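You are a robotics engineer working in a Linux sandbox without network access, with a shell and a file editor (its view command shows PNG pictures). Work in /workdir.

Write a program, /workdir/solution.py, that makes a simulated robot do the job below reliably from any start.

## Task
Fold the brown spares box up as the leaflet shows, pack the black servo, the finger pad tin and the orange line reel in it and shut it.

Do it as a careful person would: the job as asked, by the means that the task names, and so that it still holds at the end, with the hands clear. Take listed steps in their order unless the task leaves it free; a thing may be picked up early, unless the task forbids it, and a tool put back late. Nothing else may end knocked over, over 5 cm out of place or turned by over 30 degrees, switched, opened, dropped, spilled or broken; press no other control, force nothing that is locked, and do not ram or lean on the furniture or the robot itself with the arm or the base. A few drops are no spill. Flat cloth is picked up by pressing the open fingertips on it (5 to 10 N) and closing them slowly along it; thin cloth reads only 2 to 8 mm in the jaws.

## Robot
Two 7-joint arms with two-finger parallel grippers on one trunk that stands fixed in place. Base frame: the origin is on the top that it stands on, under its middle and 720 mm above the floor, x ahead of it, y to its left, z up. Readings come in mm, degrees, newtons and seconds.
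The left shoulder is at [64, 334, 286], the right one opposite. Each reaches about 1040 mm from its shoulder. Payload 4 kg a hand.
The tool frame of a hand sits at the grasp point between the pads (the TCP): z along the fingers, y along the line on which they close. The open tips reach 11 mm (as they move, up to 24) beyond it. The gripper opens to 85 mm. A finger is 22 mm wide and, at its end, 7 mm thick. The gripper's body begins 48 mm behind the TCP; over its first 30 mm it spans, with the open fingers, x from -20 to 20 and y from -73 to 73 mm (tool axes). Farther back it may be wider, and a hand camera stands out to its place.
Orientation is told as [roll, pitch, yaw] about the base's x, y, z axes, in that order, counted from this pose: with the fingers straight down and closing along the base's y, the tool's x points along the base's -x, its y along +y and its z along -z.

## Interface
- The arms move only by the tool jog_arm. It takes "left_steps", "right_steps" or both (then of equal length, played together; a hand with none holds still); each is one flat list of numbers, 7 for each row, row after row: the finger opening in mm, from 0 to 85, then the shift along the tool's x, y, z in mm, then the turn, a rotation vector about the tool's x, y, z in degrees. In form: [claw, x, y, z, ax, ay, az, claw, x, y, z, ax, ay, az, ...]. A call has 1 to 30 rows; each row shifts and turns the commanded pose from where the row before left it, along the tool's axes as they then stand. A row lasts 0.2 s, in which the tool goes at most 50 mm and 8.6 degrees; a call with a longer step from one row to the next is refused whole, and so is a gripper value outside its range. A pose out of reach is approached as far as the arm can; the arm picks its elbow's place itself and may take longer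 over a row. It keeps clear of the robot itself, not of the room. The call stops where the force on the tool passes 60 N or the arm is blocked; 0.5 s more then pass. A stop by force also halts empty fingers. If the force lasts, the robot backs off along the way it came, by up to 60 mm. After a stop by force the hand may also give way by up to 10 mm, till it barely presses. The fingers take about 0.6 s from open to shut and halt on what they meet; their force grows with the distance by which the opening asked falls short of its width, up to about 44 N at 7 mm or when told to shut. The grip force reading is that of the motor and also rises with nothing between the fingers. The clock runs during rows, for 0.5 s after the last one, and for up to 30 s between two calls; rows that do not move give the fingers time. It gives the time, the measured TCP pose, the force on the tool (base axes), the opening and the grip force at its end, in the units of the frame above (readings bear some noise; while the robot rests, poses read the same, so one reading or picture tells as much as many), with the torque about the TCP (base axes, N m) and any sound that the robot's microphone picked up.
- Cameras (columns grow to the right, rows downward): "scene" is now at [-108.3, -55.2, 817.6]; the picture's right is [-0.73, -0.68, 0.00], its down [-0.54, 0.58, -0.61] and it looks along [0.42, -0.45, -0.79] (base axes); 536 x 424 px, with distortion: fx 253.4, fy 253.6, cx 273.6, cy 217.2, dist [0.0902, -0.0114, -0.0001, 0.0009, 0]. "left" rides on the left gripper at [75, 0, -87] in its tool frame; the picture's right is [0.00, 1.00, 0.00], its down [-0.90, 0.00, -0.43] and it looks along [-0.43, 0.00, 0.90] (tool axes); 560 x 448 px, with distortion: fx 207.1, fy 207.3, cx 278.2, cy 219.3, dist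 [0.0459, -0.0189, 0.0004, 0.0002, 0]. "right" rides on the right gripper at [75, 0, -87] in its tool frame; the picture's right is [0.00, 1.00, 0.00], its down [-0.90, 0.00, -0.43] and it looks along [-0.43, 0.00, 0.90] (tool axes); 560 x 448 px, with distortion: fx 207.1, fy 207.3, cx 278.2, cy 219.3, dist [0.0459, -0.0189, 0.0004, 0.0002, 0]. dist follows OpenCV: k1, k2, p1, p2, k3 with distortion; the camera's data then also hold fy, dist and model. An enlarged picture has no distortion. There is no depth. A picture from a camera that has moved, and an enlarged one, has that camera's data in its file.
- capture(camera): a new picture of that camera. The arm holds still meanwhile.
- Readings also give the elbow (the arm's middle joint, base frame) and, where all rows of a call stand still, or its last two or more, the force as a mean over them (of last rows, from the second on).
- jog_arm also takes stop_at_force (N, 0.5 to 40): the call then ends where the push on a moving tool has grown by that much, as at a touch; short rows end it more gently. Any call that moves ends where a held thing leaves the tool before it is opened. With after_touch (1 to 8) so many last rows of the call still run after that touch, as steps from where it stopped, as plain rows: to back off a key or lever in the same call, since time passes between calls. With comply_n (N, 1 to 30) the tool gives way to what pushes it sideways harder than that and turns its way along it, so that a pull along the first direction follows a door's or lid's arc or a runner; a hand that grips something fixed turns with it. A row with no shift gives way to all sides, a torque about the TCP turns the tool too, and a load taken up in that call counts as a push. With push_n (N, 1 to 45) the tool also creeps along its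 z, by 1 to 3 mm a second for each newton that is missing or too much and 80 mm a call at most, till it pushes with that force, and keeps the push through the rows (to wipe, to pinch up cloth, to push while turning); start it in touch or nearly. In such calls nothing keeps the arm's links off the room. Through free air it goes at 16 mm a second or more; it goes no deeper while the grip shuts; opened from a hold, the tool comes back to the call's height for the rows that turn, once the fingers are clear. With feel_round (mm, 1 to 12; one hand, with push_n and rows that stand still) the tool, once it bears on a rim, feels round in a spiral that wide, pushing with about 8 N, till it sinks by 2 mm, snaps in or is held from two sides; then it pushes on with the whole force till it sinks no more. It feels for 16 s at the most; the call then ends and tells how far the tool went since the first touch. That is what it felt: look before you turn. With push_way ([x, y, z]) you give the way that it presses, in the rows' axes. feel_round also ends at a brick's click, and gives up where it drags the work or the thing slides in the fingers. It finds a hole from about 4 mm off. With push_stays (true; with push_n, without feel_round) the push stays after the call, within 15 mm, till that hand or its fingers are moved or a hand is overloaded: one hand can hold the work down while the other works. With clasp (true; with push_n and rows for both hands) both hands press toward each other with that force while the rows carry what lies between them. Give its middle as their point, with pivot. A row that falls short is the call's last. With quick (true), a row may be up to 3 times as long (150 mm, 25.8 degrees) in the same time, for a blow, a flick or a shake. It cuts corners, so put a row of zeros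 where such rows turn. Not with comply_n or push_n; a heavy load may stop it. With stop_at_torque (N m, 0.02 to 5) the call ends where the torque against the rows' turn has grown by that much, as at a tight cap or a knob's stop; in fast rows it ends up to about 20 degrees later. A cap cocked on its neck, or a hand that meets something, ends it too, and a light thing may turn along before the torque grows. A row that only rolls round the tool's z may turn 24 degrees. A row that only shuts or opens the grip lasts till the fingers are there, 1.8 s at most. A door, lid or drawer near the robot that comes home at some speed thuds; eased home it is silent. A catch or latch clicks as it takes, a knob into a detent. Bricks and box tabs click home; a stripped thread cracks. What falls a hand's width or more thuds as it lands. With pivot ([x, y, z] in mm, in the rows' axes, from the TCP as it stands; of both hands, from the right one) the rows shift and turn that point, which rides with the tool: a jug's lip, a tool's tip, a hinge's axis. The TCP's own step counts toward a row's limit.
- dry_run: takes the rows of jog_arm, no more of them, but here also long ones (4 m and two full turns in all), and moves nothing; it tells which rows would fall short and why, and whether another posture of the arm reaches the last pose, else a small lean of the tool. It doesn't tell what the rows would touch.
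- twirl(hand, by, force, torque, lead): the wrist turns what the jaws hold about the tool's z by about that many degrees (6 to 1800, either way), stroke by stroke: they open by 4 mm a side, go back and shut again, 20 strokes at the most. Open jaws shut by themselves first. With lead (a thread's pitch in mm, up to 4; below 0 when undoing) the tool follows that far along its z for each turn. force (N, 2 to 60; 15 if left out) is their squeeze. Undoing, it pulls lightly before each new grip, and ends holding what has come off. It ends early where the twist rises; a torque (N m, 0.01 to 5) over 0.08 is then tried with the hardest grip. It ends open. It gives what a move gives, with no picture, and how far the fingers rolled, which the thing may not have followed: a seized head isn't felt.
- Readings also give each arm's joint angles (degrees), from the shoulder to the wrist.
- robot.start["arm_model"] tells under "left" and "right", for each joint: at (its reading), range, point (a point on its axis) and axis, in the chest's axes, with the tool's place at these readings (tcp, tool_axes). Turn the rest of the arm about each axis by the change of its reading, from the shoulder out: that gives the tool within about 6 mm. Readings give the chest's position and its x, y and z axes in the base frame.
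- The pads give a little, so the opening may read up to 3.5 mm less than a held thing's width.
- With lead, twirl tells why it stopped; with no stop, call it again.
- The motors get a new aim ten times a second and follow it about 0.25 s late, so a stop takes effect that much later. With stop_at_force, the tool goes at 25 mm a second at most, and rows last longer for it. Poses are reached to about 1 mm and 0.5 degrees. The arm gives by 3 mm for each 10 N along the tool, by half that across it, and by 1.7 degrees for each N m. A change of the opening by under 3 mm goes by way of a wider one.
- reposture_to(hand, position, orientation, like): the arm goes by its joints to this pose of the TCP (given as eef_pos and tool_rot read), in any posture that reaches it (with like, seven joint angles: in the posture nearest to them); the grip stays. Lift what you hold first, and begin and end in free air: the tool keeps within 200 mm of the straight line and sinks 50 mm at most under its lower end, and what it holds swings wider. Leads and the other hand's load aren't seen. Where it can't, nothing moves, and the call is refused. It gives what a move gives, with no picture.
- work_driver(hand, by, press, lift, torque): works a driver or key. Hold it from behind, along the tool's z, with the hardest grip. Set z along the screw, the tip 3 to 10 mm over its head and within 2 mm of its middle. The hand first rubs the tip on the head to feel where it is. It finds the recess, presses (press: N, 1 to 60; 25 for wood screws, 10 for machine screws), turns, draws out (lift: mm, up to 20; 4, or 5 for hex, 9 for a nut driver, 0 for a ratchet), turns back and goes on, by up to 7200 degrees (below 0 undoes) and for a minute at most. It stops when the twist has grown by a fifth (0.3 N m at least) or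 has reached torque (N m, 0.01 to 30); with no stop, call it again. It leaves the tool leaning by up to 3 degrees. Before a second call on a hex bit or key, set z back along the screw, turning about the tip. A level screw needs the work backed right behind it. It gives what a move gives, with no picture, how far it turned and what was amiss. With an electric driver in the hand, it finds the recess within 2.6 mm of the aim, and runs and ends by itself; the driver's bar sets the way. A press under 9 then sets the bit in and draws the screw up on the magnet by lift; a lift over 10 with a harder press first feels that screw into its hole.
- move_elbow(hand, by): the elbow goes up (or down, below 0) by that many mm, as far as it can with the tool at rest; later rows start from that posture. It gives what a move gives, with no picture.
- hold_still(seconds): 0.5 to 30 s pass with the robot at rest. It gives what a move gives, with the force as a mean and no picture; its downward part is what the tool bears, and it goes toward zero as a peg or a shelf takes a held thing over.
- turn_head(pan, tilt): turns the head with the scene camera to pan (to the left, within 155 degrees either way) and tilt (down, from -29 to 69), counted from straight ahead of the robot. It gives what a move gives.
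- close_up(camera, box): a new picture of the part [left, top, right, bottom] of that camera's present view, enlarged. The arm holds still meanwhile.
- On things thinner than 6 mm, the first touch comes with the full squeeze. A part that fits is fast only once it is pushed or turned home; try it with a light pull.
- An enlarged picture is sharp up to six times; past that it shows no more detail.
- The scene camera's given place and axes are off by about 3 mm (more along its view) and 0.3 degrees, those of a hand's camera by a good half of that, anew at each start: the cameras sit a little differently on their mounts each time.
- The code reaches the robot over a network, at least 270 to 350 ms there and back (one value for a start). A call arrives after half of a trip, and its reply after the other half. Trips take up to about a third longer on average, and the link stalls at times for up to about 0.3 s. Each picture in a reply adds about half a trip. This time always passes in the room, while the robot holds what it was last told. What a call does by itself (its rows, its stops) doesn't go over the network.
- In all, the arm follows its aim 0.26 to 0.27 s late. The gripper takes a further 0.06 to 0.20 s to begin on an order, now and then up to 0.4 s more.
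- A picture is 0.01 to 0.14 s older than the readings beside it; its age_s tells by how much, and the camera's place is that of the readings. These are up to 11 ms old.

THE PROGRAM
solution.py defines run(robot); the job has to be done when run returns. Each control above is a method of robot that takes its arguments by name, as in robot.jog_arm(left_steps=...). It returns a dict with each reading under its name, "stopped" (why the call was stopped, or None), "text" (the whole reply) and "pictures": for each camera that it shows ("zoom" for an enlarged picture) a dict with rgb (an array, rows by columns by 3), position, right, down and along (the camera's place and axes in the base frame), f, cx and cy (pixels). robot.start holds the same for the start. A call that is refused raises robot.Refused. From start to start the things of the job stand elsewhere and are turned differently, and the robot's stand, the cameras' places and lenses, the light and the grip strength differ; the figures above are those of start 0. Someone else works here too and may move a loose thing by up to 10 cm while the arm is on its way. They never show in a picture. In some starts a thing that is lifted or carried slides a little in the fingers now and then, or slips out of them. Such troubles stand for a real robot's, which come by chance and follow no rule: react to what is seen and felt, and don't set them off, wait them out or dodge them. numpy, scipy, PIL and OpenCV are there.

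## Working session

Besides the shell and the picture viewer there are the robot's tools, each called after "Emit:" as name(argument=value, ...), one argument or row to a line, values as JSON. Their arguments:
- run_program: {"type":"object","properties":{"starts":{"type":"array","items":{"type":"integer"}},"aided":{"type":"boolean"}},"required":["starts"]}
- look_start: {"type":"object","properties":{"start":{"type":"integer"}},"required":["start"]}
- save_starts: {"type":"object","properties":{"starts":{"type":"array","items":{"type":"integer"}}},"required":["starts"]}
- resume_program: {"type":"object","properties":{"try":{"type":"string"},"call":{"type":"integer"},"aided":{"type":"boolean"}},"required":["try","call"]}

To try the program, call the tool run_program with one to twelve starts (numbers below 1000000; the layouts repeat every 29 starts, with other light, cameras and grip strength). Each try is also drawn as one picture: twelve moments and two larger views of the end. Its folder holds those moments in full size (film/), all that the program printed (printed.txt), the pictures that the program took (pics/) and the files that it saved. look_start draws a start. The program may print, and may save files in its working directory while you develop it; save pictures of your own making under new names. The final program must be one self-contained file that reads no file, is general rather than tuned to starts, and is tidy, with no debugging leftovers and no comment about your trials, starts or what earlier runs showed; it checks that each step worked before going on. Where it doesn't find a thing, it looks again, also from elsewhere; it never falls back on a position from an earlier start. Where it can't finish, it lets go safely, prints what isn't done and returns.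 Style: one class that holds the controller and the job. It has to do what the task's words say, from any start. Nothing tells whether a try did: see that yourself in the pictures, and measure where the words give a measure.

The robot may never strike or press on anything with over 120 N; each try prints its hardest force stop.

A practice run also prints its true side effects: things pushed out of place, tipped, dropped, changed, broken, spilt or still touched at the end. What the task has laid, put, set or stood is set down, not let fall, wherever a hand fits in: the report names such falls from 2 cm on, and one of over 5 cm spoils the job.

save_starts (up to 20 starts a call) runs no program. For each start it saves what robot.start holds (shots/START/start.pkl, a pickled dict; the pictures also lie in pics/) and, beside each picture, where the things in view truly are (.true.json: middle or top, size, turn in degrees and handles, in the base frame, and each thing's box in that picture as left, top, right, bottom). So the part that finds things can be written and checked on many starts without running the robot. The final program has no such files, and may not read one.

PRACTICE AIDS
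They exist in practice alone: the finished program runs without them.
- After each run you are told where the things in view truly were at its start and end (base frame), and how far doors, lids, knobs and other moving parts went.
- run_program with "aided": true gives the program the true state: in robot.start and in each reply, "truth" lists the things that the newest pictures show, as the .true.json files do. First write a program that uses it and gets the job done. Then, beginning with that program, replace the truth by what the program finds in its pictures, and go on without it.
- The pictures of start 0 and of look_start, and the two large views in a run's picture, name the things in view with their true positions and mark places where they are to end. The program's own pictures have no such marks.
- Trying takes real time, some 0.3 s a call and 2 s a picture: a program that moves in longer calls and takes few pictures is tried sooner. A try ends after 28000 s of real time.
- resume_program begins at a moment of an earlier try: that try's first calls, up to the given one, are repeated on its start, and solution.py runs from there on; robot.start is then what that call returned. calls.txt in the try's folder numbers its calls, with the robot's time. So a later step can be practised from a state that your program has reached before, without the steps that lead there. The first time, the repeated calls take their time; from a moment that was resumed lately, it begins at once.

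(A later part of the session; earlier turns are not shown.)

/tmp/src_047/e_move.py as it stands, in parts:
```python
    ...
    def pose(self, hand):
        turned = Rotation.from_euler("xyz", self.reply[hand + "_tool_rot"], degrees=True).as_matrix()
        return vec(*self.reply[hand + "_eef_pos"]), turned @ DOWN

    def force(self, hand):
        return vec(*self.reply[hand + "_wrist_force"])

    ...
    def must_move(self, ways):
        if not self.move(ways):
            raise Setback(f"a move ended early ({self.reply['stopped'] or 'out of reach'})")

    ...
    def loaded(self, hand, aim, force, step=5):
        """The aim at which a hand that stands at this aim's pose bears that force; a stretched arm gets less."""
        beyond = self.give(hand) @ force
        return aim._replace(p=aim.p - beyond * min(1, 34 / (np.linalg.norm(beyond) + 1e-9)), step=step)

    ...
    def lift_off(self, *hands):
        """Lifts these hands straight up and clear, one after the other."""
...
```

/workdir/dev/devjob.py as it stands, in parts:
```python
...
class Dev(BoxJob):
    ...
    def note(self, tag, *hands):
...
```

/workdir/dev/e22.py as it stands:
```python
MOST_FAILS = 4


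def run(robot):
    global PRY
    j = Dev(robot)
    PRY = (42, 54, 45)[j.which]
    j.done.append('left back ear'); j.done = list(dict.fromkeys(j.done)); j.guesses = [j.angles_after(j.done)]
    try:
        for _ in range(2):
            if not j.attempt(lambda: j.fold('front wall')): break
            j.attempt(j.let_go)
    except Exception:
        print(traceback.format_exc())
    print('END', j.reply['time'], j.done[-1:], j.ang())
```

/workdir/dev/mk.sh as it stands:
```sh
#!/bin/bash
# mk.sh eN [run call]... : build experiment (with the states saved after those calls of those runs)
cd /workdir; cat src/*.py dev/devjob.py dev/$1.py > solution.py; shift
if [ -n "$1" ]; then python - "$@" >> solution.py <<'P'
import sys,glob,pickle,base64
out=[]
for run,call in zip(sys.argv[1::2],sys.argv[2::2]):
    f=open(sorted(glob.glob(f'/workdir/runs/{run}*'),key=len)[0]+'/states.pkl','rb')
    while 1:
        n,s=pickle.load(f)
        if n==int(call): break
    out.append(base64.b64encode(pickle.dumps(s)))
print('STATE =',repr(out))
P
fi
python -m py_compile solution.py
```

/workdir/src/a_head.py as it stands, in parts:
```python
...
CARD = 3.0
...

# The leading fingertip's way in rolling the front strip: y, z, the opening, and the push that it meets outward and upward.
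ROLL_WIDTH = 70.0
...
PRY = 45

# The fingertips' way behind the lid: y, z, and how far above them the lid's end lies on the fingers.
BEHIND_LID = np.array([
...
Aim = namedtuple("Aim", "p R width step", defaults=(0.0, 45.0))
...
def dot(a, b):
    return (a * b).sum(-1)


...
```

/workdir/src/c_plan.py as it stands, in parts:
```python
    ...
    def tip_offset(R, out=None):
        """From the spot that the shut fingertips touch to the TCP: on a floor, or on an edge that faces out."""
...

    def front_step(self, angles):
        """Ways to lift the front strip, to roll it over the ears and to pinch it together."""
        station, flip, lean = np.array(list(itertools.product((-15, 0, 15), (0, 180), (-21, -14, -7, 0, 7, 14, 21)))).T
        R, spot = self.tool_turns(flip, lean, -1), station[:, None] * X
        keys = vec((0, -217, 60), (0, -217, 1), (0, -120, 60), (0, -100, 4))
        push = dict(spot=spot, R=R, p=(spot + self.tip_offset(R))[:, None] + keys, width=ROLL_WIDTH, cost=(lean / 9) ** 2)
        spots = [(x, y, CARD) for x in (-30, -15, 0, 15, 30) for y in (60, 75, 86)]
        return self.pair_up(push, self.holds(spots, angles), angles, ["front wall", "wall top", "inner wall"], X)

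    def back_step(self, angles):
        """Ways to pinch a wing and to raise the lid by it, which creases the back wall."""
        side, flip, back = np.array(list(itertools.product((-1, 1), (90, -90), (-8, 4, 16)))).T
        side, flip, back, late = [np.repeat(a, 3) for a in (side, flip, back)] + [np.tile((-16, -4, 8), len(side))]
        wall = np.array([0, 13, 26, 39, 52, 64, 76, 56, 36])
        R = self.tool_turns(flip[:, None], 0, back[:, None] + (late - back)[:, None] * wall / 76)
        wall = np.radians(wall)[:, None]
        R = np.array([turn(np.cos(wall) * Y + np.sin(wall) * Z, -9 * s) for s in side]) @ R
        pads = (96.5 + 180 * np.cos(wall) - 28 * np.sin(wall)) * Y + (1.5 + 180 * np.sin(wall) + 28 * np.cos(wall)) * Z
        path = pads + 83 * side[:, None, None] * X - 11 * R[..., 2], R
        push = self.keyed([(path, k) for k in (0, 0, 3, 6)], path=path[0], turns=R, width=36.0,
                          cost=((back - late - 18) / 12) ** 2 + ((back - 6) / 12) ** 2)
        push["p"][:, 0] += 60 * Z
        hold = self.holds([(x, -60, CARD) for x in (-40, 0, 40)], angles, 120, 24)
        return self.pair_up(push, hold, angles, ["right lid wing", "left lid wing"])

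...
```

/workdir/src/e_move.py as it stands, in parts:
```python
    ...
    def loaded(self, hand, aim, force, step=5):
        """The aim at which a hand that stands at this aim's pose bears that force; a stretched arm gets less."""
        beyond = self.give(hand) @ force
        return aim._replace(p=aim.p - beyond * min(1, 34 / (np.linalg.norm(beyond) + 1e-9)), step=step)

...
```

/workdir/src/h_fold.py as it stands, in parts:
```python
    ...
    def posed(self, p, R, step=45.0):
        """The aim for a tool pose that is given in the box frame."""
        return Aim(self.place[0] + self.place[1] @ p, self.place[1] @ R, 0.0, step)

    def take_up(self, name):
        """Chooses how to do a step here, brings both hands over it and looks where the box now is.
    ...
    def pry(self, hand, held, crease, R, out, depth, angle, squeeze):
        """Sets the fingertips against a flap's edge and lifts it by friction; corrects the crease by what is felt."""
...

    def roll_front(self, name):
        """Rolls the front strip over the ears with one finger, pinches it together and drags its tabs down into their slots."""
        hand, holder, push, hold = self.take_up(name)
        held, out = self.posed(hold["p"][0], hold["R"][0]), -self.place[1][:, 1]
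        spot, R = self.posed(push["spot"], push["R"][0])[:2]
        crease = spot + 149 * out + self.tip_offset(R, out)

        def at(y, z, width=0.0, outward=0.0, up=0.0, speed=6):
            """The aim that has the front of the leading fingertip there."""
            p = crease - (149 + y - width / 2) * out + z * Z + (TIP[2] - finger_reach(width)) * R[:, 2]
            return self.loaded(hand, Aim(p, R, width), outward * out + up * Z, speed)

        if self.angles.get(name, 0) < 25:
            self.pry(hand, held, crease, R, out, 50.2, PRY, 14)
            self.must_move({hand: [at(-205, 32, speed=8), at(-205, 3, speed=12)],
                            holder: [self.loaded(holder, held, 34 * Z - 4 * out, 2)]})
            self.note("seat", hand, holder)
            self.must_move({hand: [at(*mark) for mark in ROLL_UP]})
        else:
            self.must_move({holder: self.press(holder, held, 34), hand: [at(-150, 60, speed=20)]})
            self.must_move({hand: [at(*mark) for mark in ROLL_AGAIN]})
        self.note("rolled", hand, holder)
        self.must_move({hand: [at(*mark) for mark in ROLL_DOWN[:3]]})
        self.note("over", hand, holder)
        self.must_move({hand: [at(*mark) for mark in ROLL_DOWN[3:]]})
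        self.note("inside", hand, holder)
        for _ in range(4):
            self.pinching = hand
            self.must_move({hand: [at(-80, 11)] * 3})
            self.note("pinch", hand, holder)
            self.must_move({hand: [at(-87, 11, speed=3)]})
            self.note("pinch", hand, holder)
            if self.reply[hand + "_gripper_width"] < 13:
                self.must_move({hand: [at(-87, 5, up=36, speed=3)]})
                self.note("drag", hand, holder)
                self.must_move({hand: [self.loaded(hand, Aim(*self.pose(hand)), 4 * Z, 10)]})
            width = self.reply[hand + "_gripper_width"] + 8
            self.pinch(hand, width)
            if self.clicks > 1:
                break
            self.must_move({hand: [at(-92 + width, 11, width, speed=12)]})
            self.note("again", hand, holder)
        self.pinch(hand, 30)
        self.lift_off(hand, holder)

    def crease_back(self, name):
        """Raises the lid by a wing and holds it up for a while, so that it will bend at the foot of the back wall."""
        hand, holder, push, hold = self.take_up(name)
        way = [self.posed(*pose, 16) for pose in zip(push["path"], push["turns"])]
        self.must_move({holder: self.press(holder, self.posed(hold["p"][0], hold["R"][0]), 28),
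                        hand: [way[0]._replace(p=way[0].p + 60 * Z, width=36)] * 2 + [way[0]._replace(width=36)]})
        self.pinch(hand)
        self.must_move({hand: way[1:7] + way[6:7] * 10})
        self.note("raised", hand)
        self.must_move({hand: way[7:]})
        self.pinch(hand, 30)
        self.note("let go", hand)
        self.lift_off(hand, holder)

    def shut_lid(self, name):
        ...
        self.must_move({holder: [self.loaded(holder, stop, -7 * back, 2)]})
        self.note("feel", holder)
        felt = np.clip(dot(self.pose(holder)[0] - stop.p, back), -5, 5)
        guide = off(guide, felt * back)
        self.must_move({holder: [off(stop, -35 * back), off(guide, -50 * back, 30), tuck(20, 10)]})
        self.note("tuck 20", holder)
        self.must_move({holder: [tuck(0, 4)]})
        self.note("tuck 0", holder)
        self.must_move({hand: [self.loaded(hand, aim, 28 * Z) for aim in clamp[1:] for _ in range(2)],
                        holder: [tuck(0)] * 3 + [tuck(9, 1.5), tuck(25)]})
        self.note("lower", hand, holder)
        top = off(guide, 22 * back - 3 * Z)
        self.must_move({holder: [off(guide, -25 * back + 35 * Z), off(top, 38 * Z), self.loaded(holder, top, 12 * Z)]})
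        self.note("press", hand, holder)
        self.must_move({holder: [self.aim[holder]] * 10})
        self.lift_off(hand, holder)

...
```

```bash
cd /workdir; python - <<'P'
def sub(f,a,b,n=1):
    s=open(f).read(); assert s.count(a)>=1,(f,a); open(f,'w').write(s.replace(a,b) if n==0 else s.replace(a,b,n))
def between(f,a,b,new):
    s=open(f).read(); i=s.index(a); j=s.index(b,i); open(f,'w').write(s[:i]+new+s[j:])
old=open('/tmp/src_047/c_plan.py').read()
between('src/c_plan.py','    def front_step','    def back_step',old[old.index('    def front_step'):old.index('    def back_step')])
between('src/a_head.py',"# The leading fingertip's way","# The fingertips' way behind",'')
between('src/h_fold.py','    def roll_front','    def crease_back','''    def roll_front(self, name):
        """Rolls the front strip over the ears, pushes its end home from inside and presses its tabs into their slots."""
        hand, holder, push, hold = self.take_up(name)
        held, out = self.posed(hold["p"][0], hold["R"][0]), -self.place[1][:, 1]
        spot, R = self.posed(push["spot"], push["R"][0])[:2]
        crease = spot + 149 * out + self.tip_offset(R, out)

        def at(y, z, force=0 * Z, speed=45):
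            return self.loaded(hand, Aim(crease - (149 + y) * out + z * Z, R), force, speed)

        self.pry(hand, held, crease, R, out, 50.2, PRY, 14)
        self.must_move({hand: [at(-205, 28, speed=8), at(-205, 1, speed=12)],
                        holder: [self.loaded(holder, held, 38 * Z - 4 * out, 2)]})
        self.note("seat", hand, holder)
        self.must_move({hand: [at(y, z, f * out, 6) for y, z, f in (
            (-198, 1, 10), (-195, 7, 10), (-188, 20, 8), (-168, 48, 5), (-140, 66, 4), (-110, 71, 3), (-82, 67, 2))]})
        self.note("rolled", hand, holder)
        self.must_move({hand: [at(y, z, f * out + g * Z, 5) for y, z, f, g in (
            (-70, 60, 2, 3), (-66, 52, 1, 8), (-72, 64, 1, 2), (-60, 57, 2, 4), (-48, 52, 1, 5), (-42, 46, 0, 5))]})
        self.note("over", hand, holder)
        self.must_move({hand: [at(-39, 36, 4 * Z, 5), at(-41, 22, 4 * Z - 2 * out, 5)]})
        inside = self.place[1] @ push["R"][-1]
        base, stood = crease - 149 * out - self.tip_offset(R, out) + self.tip_offset(inside, -out), self.pose(holder)[0]

        def home(*marks):
            """Pushes outward through these marks of y, z, push and weight; gives how far the fingers are from the middle."""
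            self.must_move({hand: [self.loaded(hand, Aim(base - y * out + z * Z, inside), g * Z - f * out, 4) for y, z, f, g in marks],
                            holder: [self.loaded(holder, held, 46 * Z + .5 * marks[-1][2] * out, 3)]})
            self.note(f"home {marks[-1]}", hand, holder)
            return dot(self.pose(hand)[0] - base - self.pose(holder)[0] + stood, out)

        for _ in range(4):
            home((-63, 12, 2, 2), (-63, CARD, 2, 4))
            home((-71, CARD, 6, 2), (-73, CARD, 14, 1))
            far = home((-76, CARD + 1, 24, 0), (-80, 8, 26, -5))
            if far < 83:
                continue
            home((-88, 20, 10, -3))
            home((-89, 20, 18, 0), (-89, 6, 18, 8))
            home((-88, 6, 5, 0))
            top = Aim(crease - 56 * out + 52 * Z - self.tip_offset(R, out) + self.tip_offset(R), R)
            within = Aim(base + 68 * out + 9 * Z, inside, 0, 8)
            self.must_move({hand: [within, within._replace(p=within.p + 55 * Z, step=20), top._replace(p=top.p + 12 * Z, step=20),
                                   self.loaded(hand, top, 26 * Z)], holder: [self.loaded(holder, held, 38 * Z, 3)]})
            self.note("top", hand, holder)
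            if self.clicks > 1 or self.force(hand)[2] < 12:
                break
            self.must_move({hand: [top._replace(p=top.p + 12 * Z, step=10), within._replace(p=within.p + 55 * Z - 15 * out, step=20),
                                   within._replace(p=within.p - 15 * out, step=15)]})
        self.lift_off(hand, holder)

''')
sub('src/e_move.py','min(1, 34 /','min(1, 37 /')
sub('src/a_head.py','# The fingertips\' way behind','PRY = 39\n# The fingertips\' way behind')
sub('dev/e22.py','(42, 54, 45)','(39, 39, 39)'); sub('dev/e22.py','range(2)','range(1)')
P
bash dev/mk.sh e22 047_start15 166 047_start3 154; python dev/fake.py "[15]"; cat /tmp/fake15/log.txt | cut -c1-200
```

```text
== 15 168 7 STEP FW 27 right at [   0. -222.] -90 [0, -1] hold [-7. 88.] -46 [18, 4]
END 48.49999999999999 ['front wall'] RFE0 RS0 LFE0 RBE0 LS0
```

Emit:
resume_program(
  try="047_start15",
  call=166,
  aided=true,
)

```text
start 15: the program ran to its end; ended at 463 s after 18 calls; force stops 0; side effects: none; picture: runs/049_start15/film.png
truly, at the start (base frame, mm): brown spares box middle [242.0, -196.0, 2.0], turned 78.0 degrees; black servo middle [244.0, -458.0, 10.0], turned -44.0 degrees; brown spares box inside top [240.0, -196.0, 3.0], turned 78.0 degrees; finger pad tin middle [419.0, -571.0, 10.0], turned 59.0 degrees; orange line reel middle [443.0, -476.0, 10.0], turned 94.0 degrees; leaflet middle [425.0, 27.0, 133.0], turned -45.0 degrees; brown spares box right front ear middle [386.0, -108.0, 2.0], turned to -0.0 degrees (shut 90.0, open 0.0); brown spares box right side middle [266.0, -82.0, 2.0], turned to 0.0 degrees (shut 90.0, open 0.0); brown spares box inner wall middle [415.0, -233.0, 2.0], turned to 0.0 degrees (shut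 90.0, open 0.0); brown spares box wall top middle [388.0, -227.0, 2.0], turned to -0.0 degrees (shut 90.0, open 0.0); brown spares box left front ear middle [337.0, -335.0, 2.0], turned to -0.0 degrees (shut 90.0, open 0.0); brown spares box front wall middle [360.0, -221.0, 2.0], turned to -0.0 degrees (shut 90.0, open 0.0); brown spares box right back ear middle [148.0, -57.0, 2.0], turned to 0.0 degrees (shut 90.0, open 0.0); brown spares box left side middle [218.0, -310.0, 2.0], turned to 0.0 degrees (shut 90.0, open 0.0); brown spares box back wall middle [123.0, -171.0, 2.0], turned to -0.0 degrees (shut 90.0, open 0.0); brown spares box right lid wing middle [29.0, -42.0, 2.0], turned to 0.0 degrees (shut 90.0, open 0.0)
truly, at the end (base frame, mm): brown spares box middle [530.0, -362.0, 2.0], turned 82.0 degrees; brown spares box inside top [528.0, -362.0, 3.0], turned 82.0 degrees; finger pad tin middle [372.0, -610.0, 10.0], turned 58.0 degrees; orange line reel middle [582.0, -670.0, 10.0], turned 95.0 degrees; brown spares box right back ear middle [444.0, -283.0, 28.0], turned to 82.8 degrees (shut 90.0, open 0.0); brown spares box back wall middle [410.0, -345.0, 2.0], turned to -0.0 degrees (shut 90.0, open 0.0); brown spares box inner wall middle [642.0, -379.0, 65.0], turned to 23.9 degrees (shut 90.0, open 0.0); brown spares box left back ear middle [424.0, -415.0, 29.0], turned to 82.2 degrees (shut 90.0, open 0.0); brown spares box wall top middle [657.0, -381.0, 42.0], turned to 51.6 degrees (shut 90.0, open 0.0); brown spares box front wall middle [641.0, -379.0, 20.0], turned to 48.9 degrees (shut 90.0, open 0.0); brown spares box left front ear middle [615.0, -441.0, 29.0], turned to 84.4 degrees (shut 90.0, open 0.0); brown spares box right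 front ear middle [634.0, -313.0, 28.0], turned to 83.6 degrees (shut 90.0, open 0.0); brown spares box left side middle [516.0, -456.0, 26.0], turned to 84.1 degrees (shut 90.0, open 0.0); brown spares box right side middle [543.0, -270.0, 26.0], turned to 86.0 degrees (shut 90.0, open 0.0); brown spares box lid middle [295.0, -328.0, 2.0], turned to 0.0 degrees (shut 90.0, open 0.0); brown spares box right lid wing middle [307.0, -223.0, 2.0], turned to 0.1 degrees (shut 90.0, open 0.0)
truly, parts that move: brown spares box right front ear turns from 90 (shut) to 0 (open) degrees: -0 at the start, -0 to 101.5 on the way, 83.6 at the end; brown spares box right side turns from 90 (shut) to 0 (open) degrees: 0 at the start, 0 to 89.9 on the way, 86 at the end; brown spares box inner wall turns from 90 (shut) to 0 (open) degrees: 0 at the start, 0 to 48.7 on the way, 23.9 at the end; brown spares box wall top turns from 90 (shut) to 0 (open) degrees: -0 at the start, -0 to 95.9 on the way, 51.6 at the end; brown spares box left front ear turns from 90 (shut) to 0 (open) degrees: -0 at the start, -0 to 110 on the way, 84.4 at the end; brown spares box front wall turns from 90 (shut) to 0 (open) degrees: -0 at the start, -0.1 to 91 on the way, 48.9 at the end; brown spares box right back ear turns from 90 (shut) to 0 (open) degrees: 0 at the start, 0 to 83 on the way, 82.8 at the end; brown spares box left side turns from 90 (shut) to 0 (open) degrees: 0 at the start, 0 to 89.9 on the way, 84.1 at the end
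```

```bash
cd /workdir; cat $(ls -d runs/* | tail -1)/log.txt | sed -E 's/^[0-9]+ [0-9]+ +//; s/(l tip[^e]*)e\[[^]]*\]/\1/' | cut -c1-170
```

```text
box [ 434.1 -347.9   81.3] moved 46.0 err [-0.6  0.8] -0.7 
box [ 436.1 -349.4   81.4] moved 2.5 err [-1.6 -1.4] -0.6 
STEP FW 14 right at [  -3. -222.] -90 [-7, -1] hold [ 7. 77.] 179 [17, 5]
. down: r tip[   0.5 -219.    -0.1] e[ 0 -1  4] F[-1  4  3] l tip[-0.2 76.4  5.4]  F[ 6  7 31] | RFE81 LS74 LBE82 
. push: r tip[   0.4 -208.8    0.3] e[ 0 -6  7] F[-1 -9  4] l tip[-0.3 76.3  5.5]  F[ 1 10 30] |  
. pried: r tip[   0.1 -198.2   31.7] e[ 0 -9  8] F[ -1 -12   5] l tip[-0.3 76.3  5.5]  F[ 2 10 30] | IW21 WT18 
. seat: r tip[   0.3 -215.1    1.7] e[ 0 -1  1] F[0 0 1] l tip[-0.3 76.2  5.5]  F[-1  6 28] | IW6 WT5 
. rolled: r tip[  0.5 -91.   67.8] e[ 0 -1  1] F[ 0 -2  3] l tip[-0.3 76.1  5.5]  F[ 1  4 28] | RFE84 RS83 IW21 WT70 LFE88 FW62 
. over: r tip[  0.6 -56.   50.3] e[ 1 -6  8] F[ 0 -5 11] l tip[-0.3 76.1  5.5]  F[ 0  6 29] | RFE102 RS88 IW19 WT76 LFE110 FW91 LS89 
   in must_move < home < roll_front < fold
. setback: a move ended early (out of reach): | RFE90 RS90 IW49 WT96 LFE90 FW88 
   in must_move < lift_off
. setback: a move ended early (out of reach): | RFE84 RS86 IW24 WT52 LFE84 FW49 LS84 | box [  1. -10.] 0.6  
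END 462.6 ['left back ear'] 
```

```bash
cd /workdir; ls; wc -l src/*.py; cat src/a_head.py; cat src/b_init.py
```

```text
__pycache__
dev
pics
runs
shots
solution.py
src
start0
  138 src/a_head.py
   20 src/b_init.py
  275 src/c_plan.py
  296 src/d_see.py
  224 src/e_move.py
  148 src/f_carry.py
  144 src/g_drag.py
  107 src/g_place.py
  238 src/h_fold.py
   95 src/i_job.py
 1685 total
"""Folds the spares box, packs the servo, the tin and the reel in it and shuts it.

Lengths are in mm, angles in degrees, forces in N. The box frame has its origin in the
middle of the box floor, x to the right, y toward the lid and z up.
"""
import itertools
from collections import namedtuple

import cv2
import numpy as np
from scipy.spatial.transform import Rotation

X, Y, Z = np.eye(3)
DOWN = np.diag([-1.0, 1.0, -1.0])
HANDS = ("left", "right")
OTHER = {"left": "right", "right": "left"}

# Arm and hand. Balls are x, y, z, radius in the tool frame; the first four are the fingers.
UPPER_ARM, FOREARM, WRIST_TO_TCP = 421.0, 314.0, 309.5
TIP = np.array([11.0, 6.3, 24.2])
HAND_BALLS = np.array([
    (0, 3, 12, 13), (0, -3, 12, 13), (0, 3, -8, 15), (0, -3, -8, 15),
    (0, 20, -28, 20), (0, -20, -28, 20), (0, 42, -58, 24), (0, -42, -58, 24),
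    (0, 0, -62, 26), (0, 0, -105, 43), (77, 0, -95, 24), (-40, 0, -95, 25), (0, 0, -155, 45),
    (50, 0, -152, 31), (0, 0, -205, 46), (0, 0, -258, 47), (0, 0, -310, 50)], float)
BALL_SPREAD = np.array([.5, -.5, .5, -.5, .45, -.45, .12, -.12] + [0] * 9)

# The leaflet stands as an A: half its length, half its foot, how far its ridge is set back, and its height.
LEAFLET = (210.0, 96.5, 45.0, 265.0)

# How far things stand out from the upper part of the back wall, and how high a hand waits over the card.
PEGS, HOVER = 120.0, 60.0

# The things to pack: name -> (width in the jaws, radius that it takes up, height).
SERVO, REEL, TIN = "black servo", "orange line reel", "finger pad tin"
ITEMS = {SERVO: (39.0, 32.0, 20.0), TIN: (49.0, 24.5, 19.0), REEL: (50.0, 25.0, 19.0)}
ITEM_COLOURS = {SERVO: ("purple", .12), REEL: ("orange", .12), TIN: ("white", .3)}
SERVO_BLOCKS = ((20, -18.5, 18.5), (27, 8, 10.5))

# Newtons for each mm that a hand gives way, downward and sideways.
STIFF_DOWN, STIFF_SIDE = 2.4, 1.65

# The blank: panel -> (parent, a point of its crease, direction away from the parent, outline).
CARD = 3.0
PANELS = {
    "floor": (None, (0, 0), (0, 1), [(-91.5, -96.5), (91.5, -96.5), (91.5, 96.5), (-91.5, 96.5)]),
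    "front wall": ("floor", (0, -96.5), (0, -1), [(-93, -96.5), (-93, -145.7), (93, -145.7), (93, -96.5)]),
    "wall top": ("front wall", (0, -145.7), (0, -1), [(-91, -145.7), (-88.5, -152.3), (88.5, -152.3), (91, -145.7)]),
    "inner wall": ("wall top", (0, -152.3), (0, -1), [(-88.5, -152.3), (-86, -199.2), (86, -199.2), (88.5, -152.3)]),
    "back wall": ("floor", (0, 96.5), (0, 1), [(-91.5, 96.5), (91.5, 96.5), (91.5, 145.9), (-91.5, 145.9)]),
    "lid": ("back wall", (0, 145.9), (0, 1), [(-88, 145.9), (88, 145.9), (88, 329), (-88, 329)]),
    "lid flap": ("lid", (0, 329), (0, 1), [(-83, 329), (83, 329), (72, 371), (-72, 371)]),
}
for _name, _s in (("right", 1), ("left", -1)):
    for _panel, _parent, _point, _out, _outline in (
            ("side", "floor", (91.5, 0), (1, 0), [(91.5, -93.3), (140.7, -93.3), (140.7, 93.3), (91.5, 93.3)]),
            ("front ear", _name + " side", (116.5, -93.3), (0, -1),
             [(94.5, -93.3), (94.5, -153), (128, -153), (138.5, -133), (138.5, -93.3)]),
            ("back ear", _name + " side", (116.5, 93.3), (0, 1),
             [(94.5, 93.3), (138.5, 93.3), (138.5, 130), (128, 149.5), (94.5, 149.5)]),
            ("lid wing", "lid", (87.5, 250), (1, 0),
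             [(87.5, 152), (103, 156), (117, 167), (126, 182), (129, 197), (129, 307), (87.5, 323)])):
        PANELS[f"{_name} {_panel}"] = (_parent, (_s * _point[0], _point[1]), (_s * _out[0], _out[1]),
                                       [(_s * x, y) for x, y in _outline][::_s])

# Each panel as points along its edges, on both faces.
PANEL_POINTS = {
    name: np.array([(*point, z) for a, b in zip(outline, outline[1:] + outline[:1]) for z in (0, CARD)
                    for point in np.linspace(a, b, int(np.hypot(*np.subtract(a, b)) / 50) + 1, endpoint=False)])
    for name, (_, _, _, outline) in PANELS.items()}

# The folds in the leaflet's order; within a stage the order is free.
STAGES = (("right side", "left side"), ("right front ear", "left front ear", "right back ear", "left back ear"),
          ("front wall",), ("right lid wing", "left lid wing", "lid flap"), ("back wall",), ("lid",))
TRAY = ("right side", "left side", "right front ear", "left front ear", "front wall", "wall top", "inner wall")

# The angles at which a step leaves the panels that it moves.
FOLDED = {"front wall": dict.fromkeys(TRAY, 90), "lid flap": {"lid flap": 58}, "back wall": {"back wall": 24, "lid": 5},
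          "lid": dict.fromkeys(("back wall", "lid", "lid flap"), 90)}
for _name in ("right", "left"):
    _ears = _name + " front ear", _name + " back ear"
    FOLDED[_name + " side"] = {_name + " side": 85, **dict.fromkeys(_ears, -37)}
    FOLDED.update({_ear: {_ear: 86} for _ear in _ears}, **{_name + " lid wing": {_name + " lid wing": 100}})

# How far a flap is bent over and for how many rows it is held there, and the least angle at which a panel counts as folded.
OVERBEND = {"side": (161, 0), "wing": (176, 7), "flap": (110, 0)}
LEAST_ANGLE = {"side": 68, "ear": 45, "front wall": 75, "wing": 72, "flap": 35, "back wall": 11, "lid": 80}

# Where the things go in the box frame: clear of the wings, of the flap and of the finger that holds the floor.
PACKED = {SERVO: (0, 50, CARD), TIN: (-34, -6, CARD), REEL: (34, -6, CARD)}

PRY = 39
# The fingertips' way behind the lid: y, z, and how far above them the lid's end lies on the fingers.
BEHIND_LID = np.array([
    (350, 180, 0), (348, 38, 0), (321, 38, 24), (296, 94, 24), (258, 140, 24), (209, 175, 24),
    (154, 192, 24), (93, 190, 0), (50, 175, 0), (24, 146, 0), (22, 110, 0), (44, 78, 0), (68, 63, 0)], float)

# Where a hand is told to be, how wide, and the longest shift in a row on the way there.
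Aim = namedtuple("Aim", "p R width step", defaults=(0.0, 45.0))


def vec(*parts):
    return np.array(parts, float)


def unit(v):
    return v / np.maximum(np.linalg.norm(v, axis=-1, keepdims=True), 1e-9)


def turn(axis, angle):
    """Rotation matrices about an axis; axis and angle may be stacks."""
    return Rotation.from_rotvec(unit(np.asarray(axis, float)) * np.radians(angle)[..., None]).as_matrix()


def dot(a, b):
    return (a * b).sum(-1)


def apply(R, v):
    return (R @ v[..., None])[..., 0]


def wrap(angle):
    return (angle + 180) % 360 - 180


def heading_of(axes):
    return np.degrees(np.arctan2(axes[1, 0], axes[0, 0]))


def finger_reach(width):
    """How far the fingertips reach beyond the TCP at that opening."""
    return np.sqrt(57.5 ** 2 - (width / 2 - 5.5) ** 2) - 33


class Setback(Exception):
    """A step did not work out this time."""


class BoxJob:
    """Controls both arms and does the job."""

    def __init__(self, robot):
        self.robot = robot
        self.reply = start = robot.start
        self.chest, self.arm_model = np.array(start["chest position"]), start["arm_model"]
        self.shoulder = {hand: self.chest + vec(*self.arm_model[hand]["point"][0][:2], 0) for hand in HANDS}
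        self.head = head = np.array(start["pictures"]["scene"]["position"])
        self.posts = [(s * (1, 1, 0), s, 52) for s in self.shoulder.values()]
        self.posts += [(vec(0, 0, 0), vec(0, 0, 90), 50), (vec(-10, 0, 110), vec(35, 0, 110), 40),
                       (vec(0, 0, 110), head * .7, 25), (head * .7, head, 45)]
        self.radii = np.r_[HAND_BALLS[:, 3], [47] * 3, [52] * 4]
        self.table = self.leaflet = self.place = None
        self.shaped = None, None
        self.angles, self.items, self.steps, self.scores, self.done = {}, {}, {}, {}, []
        self.carrying = self.pinching = None
        self.guesses, self.clicks = [{}], 0
        self.aim = {hand: Aim(*self.pose(hand), min(start[hand + "_gripper_width"], 85.0)) for hand in HANDS}
```

```bash
cd /workdir; cat src/e_move.py
```

```text
    # ------------------------------------------------------------------ moving

    def call(self, name, **arguments):
        reply = getattr(self.robot, name)(**arguments)
        self.reply = reply if "left_eef_pos" in reply else self.reply
        self.clicks += str(reply.get("heard")).count("click")
        return reply

    def pose(self, hand):
        turned = Rotation.from_euler("xyz", self.reply[hand + "_tool_rot"], degrees=True).as_matrix()
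        return vec(*self.reply[hand + "_eef_pos"]), turned @ DOWN

    def force(self, hand):
        return vec(*self.reply[hand + "_wrist_force"])

    def settle(self, *hands):
        """After a move that was cut short, takes the measured poses as the aims."""
        for hand in hands:
            self.aim[hand] = Aim(*self.pose(hand), self.aim[hand].width)

    def chain(self, hand, angles):
        """The TCP, the tool's axes, the joints' places and the Jacobian at these joint angles."""
        model = self.arm_model[hand]
        R, shift, points, axes = np.eye(3), self.chest, [], []
        for angle, at, point, axis in zip(angles, model["at"], np.array(model["point"]), np.array(model["axis"])):
            points.append(R @ point + shift)
            axes.append(R @ unit(axis))
            R = R @ turn(axis, angle - at)
            shift = points[-1] - R @ point
        p = R @ model["tcp"] + shift
        return p, R @ np.transpose(model["tool_axes"]), np.array(points), np.r_[np.cross(axes, p - points).T, np.transpose(axes)]

    def give(self, hand):
        """The matrix that tells how far a hand yields, where it now is, to a force on it."""
        _, R, _, J = self.chain(hand, self.reply[hand + "_joint angles"])
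        return 1e-6 * J[:3] @ J[:3].T + .16 * np.eye(3) + .12 * np.outer(R[:, 2], R[:, 2])

    def shifted(self, hand, shift, step=45):
        aim = self.aim[hand]
        return aim._replace(p=aim.p + shift, step=step)

    def rows(self, hand, way):
        """The rows that lead a hand through these aims, each with the aim that it reaches."""
        p, R = self.aim[hand][:2]
        rows = []
        for aim in way:
            twist = Rotation.from_matrix(R.T @ aim.R).as_rotvec()
            n = int(np.ceil(max(1, np.linalg.norm(aim.p - p) / aim.step, np.degrees(np.linalg.norm(twist)) / 8.4)))
            shift, part = (aim.p - p) / n, Rotation.from_rotvec(twist / n).as_matrix()
            for _ in range(n):
                row = [aim.width, *(shift @ R), *np.degrees(twist / n)]
                p, R = p + shift, R @ part
                rows.append((row, Aim(p, R, aim.width)))
        return rows

    def move(self, ways, **options):
        """Leads the hands through their lists of aims, together; tells whether they got through."""
        rows = {hand: self.rows(hand, way) for hand, way in ways.items()}
        count = max(map(len, rows.values()))
        for part in rows.values():
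            last = part[-1][1]
            part += [([last.width] + [0] * 6, last)] * (count - len(part))
        for first in range(0, count, 30):
            parts = {hand: part[first:first + 30] for hand, part in rows.items()}
            self.call("jog_arm", **options,
                      **{hand + "_steps": [float(x) for row, _ in part for x in row] for hand, part in parts.items()})
            self.aim.update({hand: part[-1][1] for hand, part in parts.items()})
            if self.reply["stopped"] or any(self.lag(hand) > 8 + np.linalg.norm(self.force(hand)) for hand in rows):
                self.settle(*(HANDS if self.reply["stopped"] else rows))
                return False
        return True

    def must_move(self, ways):
        if not self.move(ways):
            raise Setback(f"a move ended early ({self.reply['stopped'] or 'out of reach'})")

    def lag(self, hand):
        return np.linalg.norm(self.pose(hand)[0] - self.aim[hand].p)

    def polar(self, hand, aim):
        """A pose as bearing, distance and height of the wrist from the shoulder, heading and lean."""
        span = aim.p - WRIST_TO_TCP * aim.R[:, 2] - self.shoulder[hand]
        bearing = np.degrees(np.arctan2(span[1], span[0]))
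        local = turn(Z, -bearing) @ aim.R
        lean = -unit(local[:2, 2]) * np.degrees(np.arccos(np.clip(-local[2, 2], -1, 1)))
        heading, roll = -heading_of(self.tool_turn(0.0, lean).T @ local), self.posture(hand, aim.p, aim.R)[2]
        return vec(bearing, np.hypot(*span[:2]), span[2], roll + wrap(heading - roll), *lean)

    def from_polar(self, hand, q):
        flat = q.reshape(-1, 6)
        about = turn(Z, flat[:, 0])
        R = about @ self.tool_turn(flat[:, 3], flat[:, 4:])
        p = self.shoulder[hand] + about[..., 0] * flat[:, 1:2] + flat[:, 2:3] * Z + WRIST_TO_TCP * R[..., 2]
        return p.reshape(*q.shape[:-1], 3), R.reshape(*q.shape[:-1], 3, 3)

    def air_gap(self, hand, p, R, width, *others):
        """Least clearance of an arm in free air, from everything, with the other arm at these aims."""
        balls, ease = self.arm_shape(hand, p, R, width)
        gap = np.minimum.reduce([ease + 10, self.room_gap(hand, balls), balls[..., :4, 2].min(-1) - 40])
        if self.angles:
            gap = np.minimum(gap, self.card_gap((balls[..., :14, :] - self.place[0]) @ self.place[1], self.angles))
        for other in others:
            gap = np.minimum(gap, self.ball_gap(balls, self.arm_shape(OTHER[hand], *other[:3])[0]) - 8)
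        return gap

    def arms_apart(self, hand, aim, other):
        return self.ball_gap(self.arm_shape(hand, *aim[:3])[0], self.arm_shape(OTHER[hand], *other[:3])[0])

    def route(self, hand, start, goal, other):
        """Aims that lead a hand through free air to its goal, or None."""
        a, b = self.polar(hand, start), self.polar(hand, goal)
        width = max(start.width, goal.width)
        ends = [self.air_gap(hand, *aim[:2], width, other) for aim in (start, goal)]
        if ends[1] < -12 or self.arms_apart(hand, goal, other) < 2:
            return None
        t = np.linspace(0, 1, 25)
        rise = 5 * (np.abs(b - a) / (6, 45, 45, 8, 8, 8)).max()
        need = np.minimum.reduce([ends[0] - 3 + rise * t, ends[1] - 3 + rise * (1 - t), 0 * t + 22])
        bumps = np.stack([np.interp(t, (0, .25, .75, 1), weights) for weights in ((0, 1, 0, 0), (0, 0, 1, 0))], 1)
        line, rng = a + t[:, None] * (b - a), np.random.default_rng(2)
        bend, best = np.zeros((1, 2, 6)), None
        for spread in (1, .6, 3, 1.5, .6, .3, 0):
            q = line + bumps @ bend
            lack = np.maximum(need - self.air_gap(hand, *self.from_polar(hand, q), width, other), 0).max(1)
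            cost = lack + (np.abs(np.diff(q, axis=1)) / (6, 45, 45, 8, 8, 8)).max(2).sum(1) / 3
            k = np.argmin(cost)
            best = (lack[k], q[k], bend[k])
            if lack[k] < 1:
                break
            noise = rng.normal(size=(120, 1, 6)) + .6 * rng.normal(size=(120, 2, 6))
            noise[0] = 0
            bend = bend[k] + spread * noise * (14, 60, 60, 25, 10, 10) * rng.uniform(.3, 1, (120, 1, 1))
        if best[0] > 14:
            return None
        q = best[1]
        effort = np.r_[0, np.cumsum(1e-6 + self.efforts(*self.from_polar(hand, q)))]
        marks = np.linspace(0, effort[-1], int(effort[-1]) + 2)[1:]
        p, R = self.from_polar(hand, np.stack([np.interp(marks, effort, column) for column in q.T], 1))
        return [Aim(*pose, goal.width, 49) for pose in zip(p, R)]

    @staticmethod
    def efforts(p, R):
        """How many rows the stretches between these poses take."""
        angles = np.degrees(Rotation.from_matrix(np.swapaxes(R[:-1], 1, 2) @ R[1:]).magnitude())
        return np.maximum(np.linalg.norm(np.diff(p, axis=0), axis=1) / 44, angles / 7.8)

    def aside(self, hand, *others):
        """A pose out of the way for a hand, on its own side, with the other arm at these aims."""
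        q = np.array(list(itertools.product(np.arange(-96, 97, 12), (320, 400, 480), (170, 260, 330),
                                            (-70, 0, 70), [0], [0])), float)
        p, R = self.from_polar(hand, q)
        gap = self.air_gap(hand, p, R, self.aim[hand].width, *others)
        far = (np.abs(q - self.polar(hand, self.aim[hand])) / (6, 45, 45, 8, 8, 8)).max(1)
        apart = np.min([np.linalg.norm((p - other.p)[:, :2], axis=1) for other in others], 0)
        across = np.maximum(250 - p[:, 1] * np.sign(self.shoulder[hand][1]), 0)
        k = np.argmin(far / 2 + across / 12 - np.minimum(gap, 40) - np.minimum(apart, 350) / 12)
        return Aim(p[k], R[k], self.aim[hand].width)

    def plans(self, goals):
        """Orders of single moves that may bring the hands to their goals, the shortest first."""
        for order in itertools.permutations(goals):
            if len(order) == 2 or self.arms_apart(order[0], goals[order[0]], self.aim[OTHER[order[0]]]) > 70:
                yield [(hand, goals[hand]) for hand in order]
        for order in itertools.permutations(goals):
            hand, other = order[0], OTHER[order[0]]
            yield [(other, self.aside(other, self.aim[hand], goals[hand]))] + [(h, goals[h]) for h in order]
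        for order in itertools.permutations(goals):
            hand, other = order[0], OTHER[order[0]]
            away = self.aside(other, goals[hand])
            yield [(hand, self.aside(hand, self.aim[other], away)), (other, away)] + [(h, goals[h]) for h in order]

    def bring(self, goals):
        """Brings one hand or both through free air to these aims; a hand that is in the way goes aside."""
        for plan in self.plans(goals):
            aims, legs = dict(self.aim), []
            for hand, goal in plan:
                way = self.route(hand, aims[hand], goal, aims[OTHER[hand]])
                if way is None:
                    break
                aims[hand] = goal
                legs += [{hand: part} for part in self.portions(way)]
            else:
                for leg in legs:
                    self.must_move(leg)
                    self.raise_elbows()
                return
        raise Setback("no free way for the arms")

    @staticmethod
    def portions(way, most=14):
        count = -(-len(way) // most)
        return [way[k * len(way) // count:(k + 1) * len(way) // count] for k in range(count)]

    def raise_elbows(self):
        """Puts an elbow that has drifted sideways back on top, where the clearances count on it."""
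        for hand in HANDS:
            off = self.posture(hand, *self.pose(hand))[1] - self.reply[hand + "_elbow"]
            if np.linalg.norm(off) > 80:
                self.call("move_elbow", hand=hand, by=float(off[2] + 30))

    def loaded(self, hand, aim, force, step=5):
        """The aim at which a hand that stands at this aim's pose bears that force; a stretched arm gets less."""
        beyond = self.give(hand) @ force
        return aim._replace(p=aim.p - beyond * min(1, 37 / (np.linalg.norm(beyond) + 1e-9)), step=step)

    def press(self, hand, held, force):
        """The aims that bring a hand down on the card with that force."""
        return [held._replace(p=held.p + 6 * Z, step=30), self.loaded(hand, held, force * Z, 6)]

    def lift_off(self, *hands):
        """Lifts these hands straight up and clear, one after the other."""
        ways, wait = {}, 0
        for hand in hands:
            p = self.pose(hand)[0]
            ways[hand] = [self.aim[hand]] * wait + [self.aim[hand]._replace(p=vec(*p[:2], z), step=step)
                                                    for z, step in ((p[2] + 10, 14), (max(100, p[2] + 55), 25))]
            wait = len(self.rows(hand, ways[hand]))
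        self.must_move(ways)

    def pinch(self, hand, width=0.0):
        """Shuts the fingers on the card where they stand, or opens them that wide."""
        self.pinching = None if width else hand
        self.must_move({hand: [self.aim[hand]._replace(width=width)]})
```

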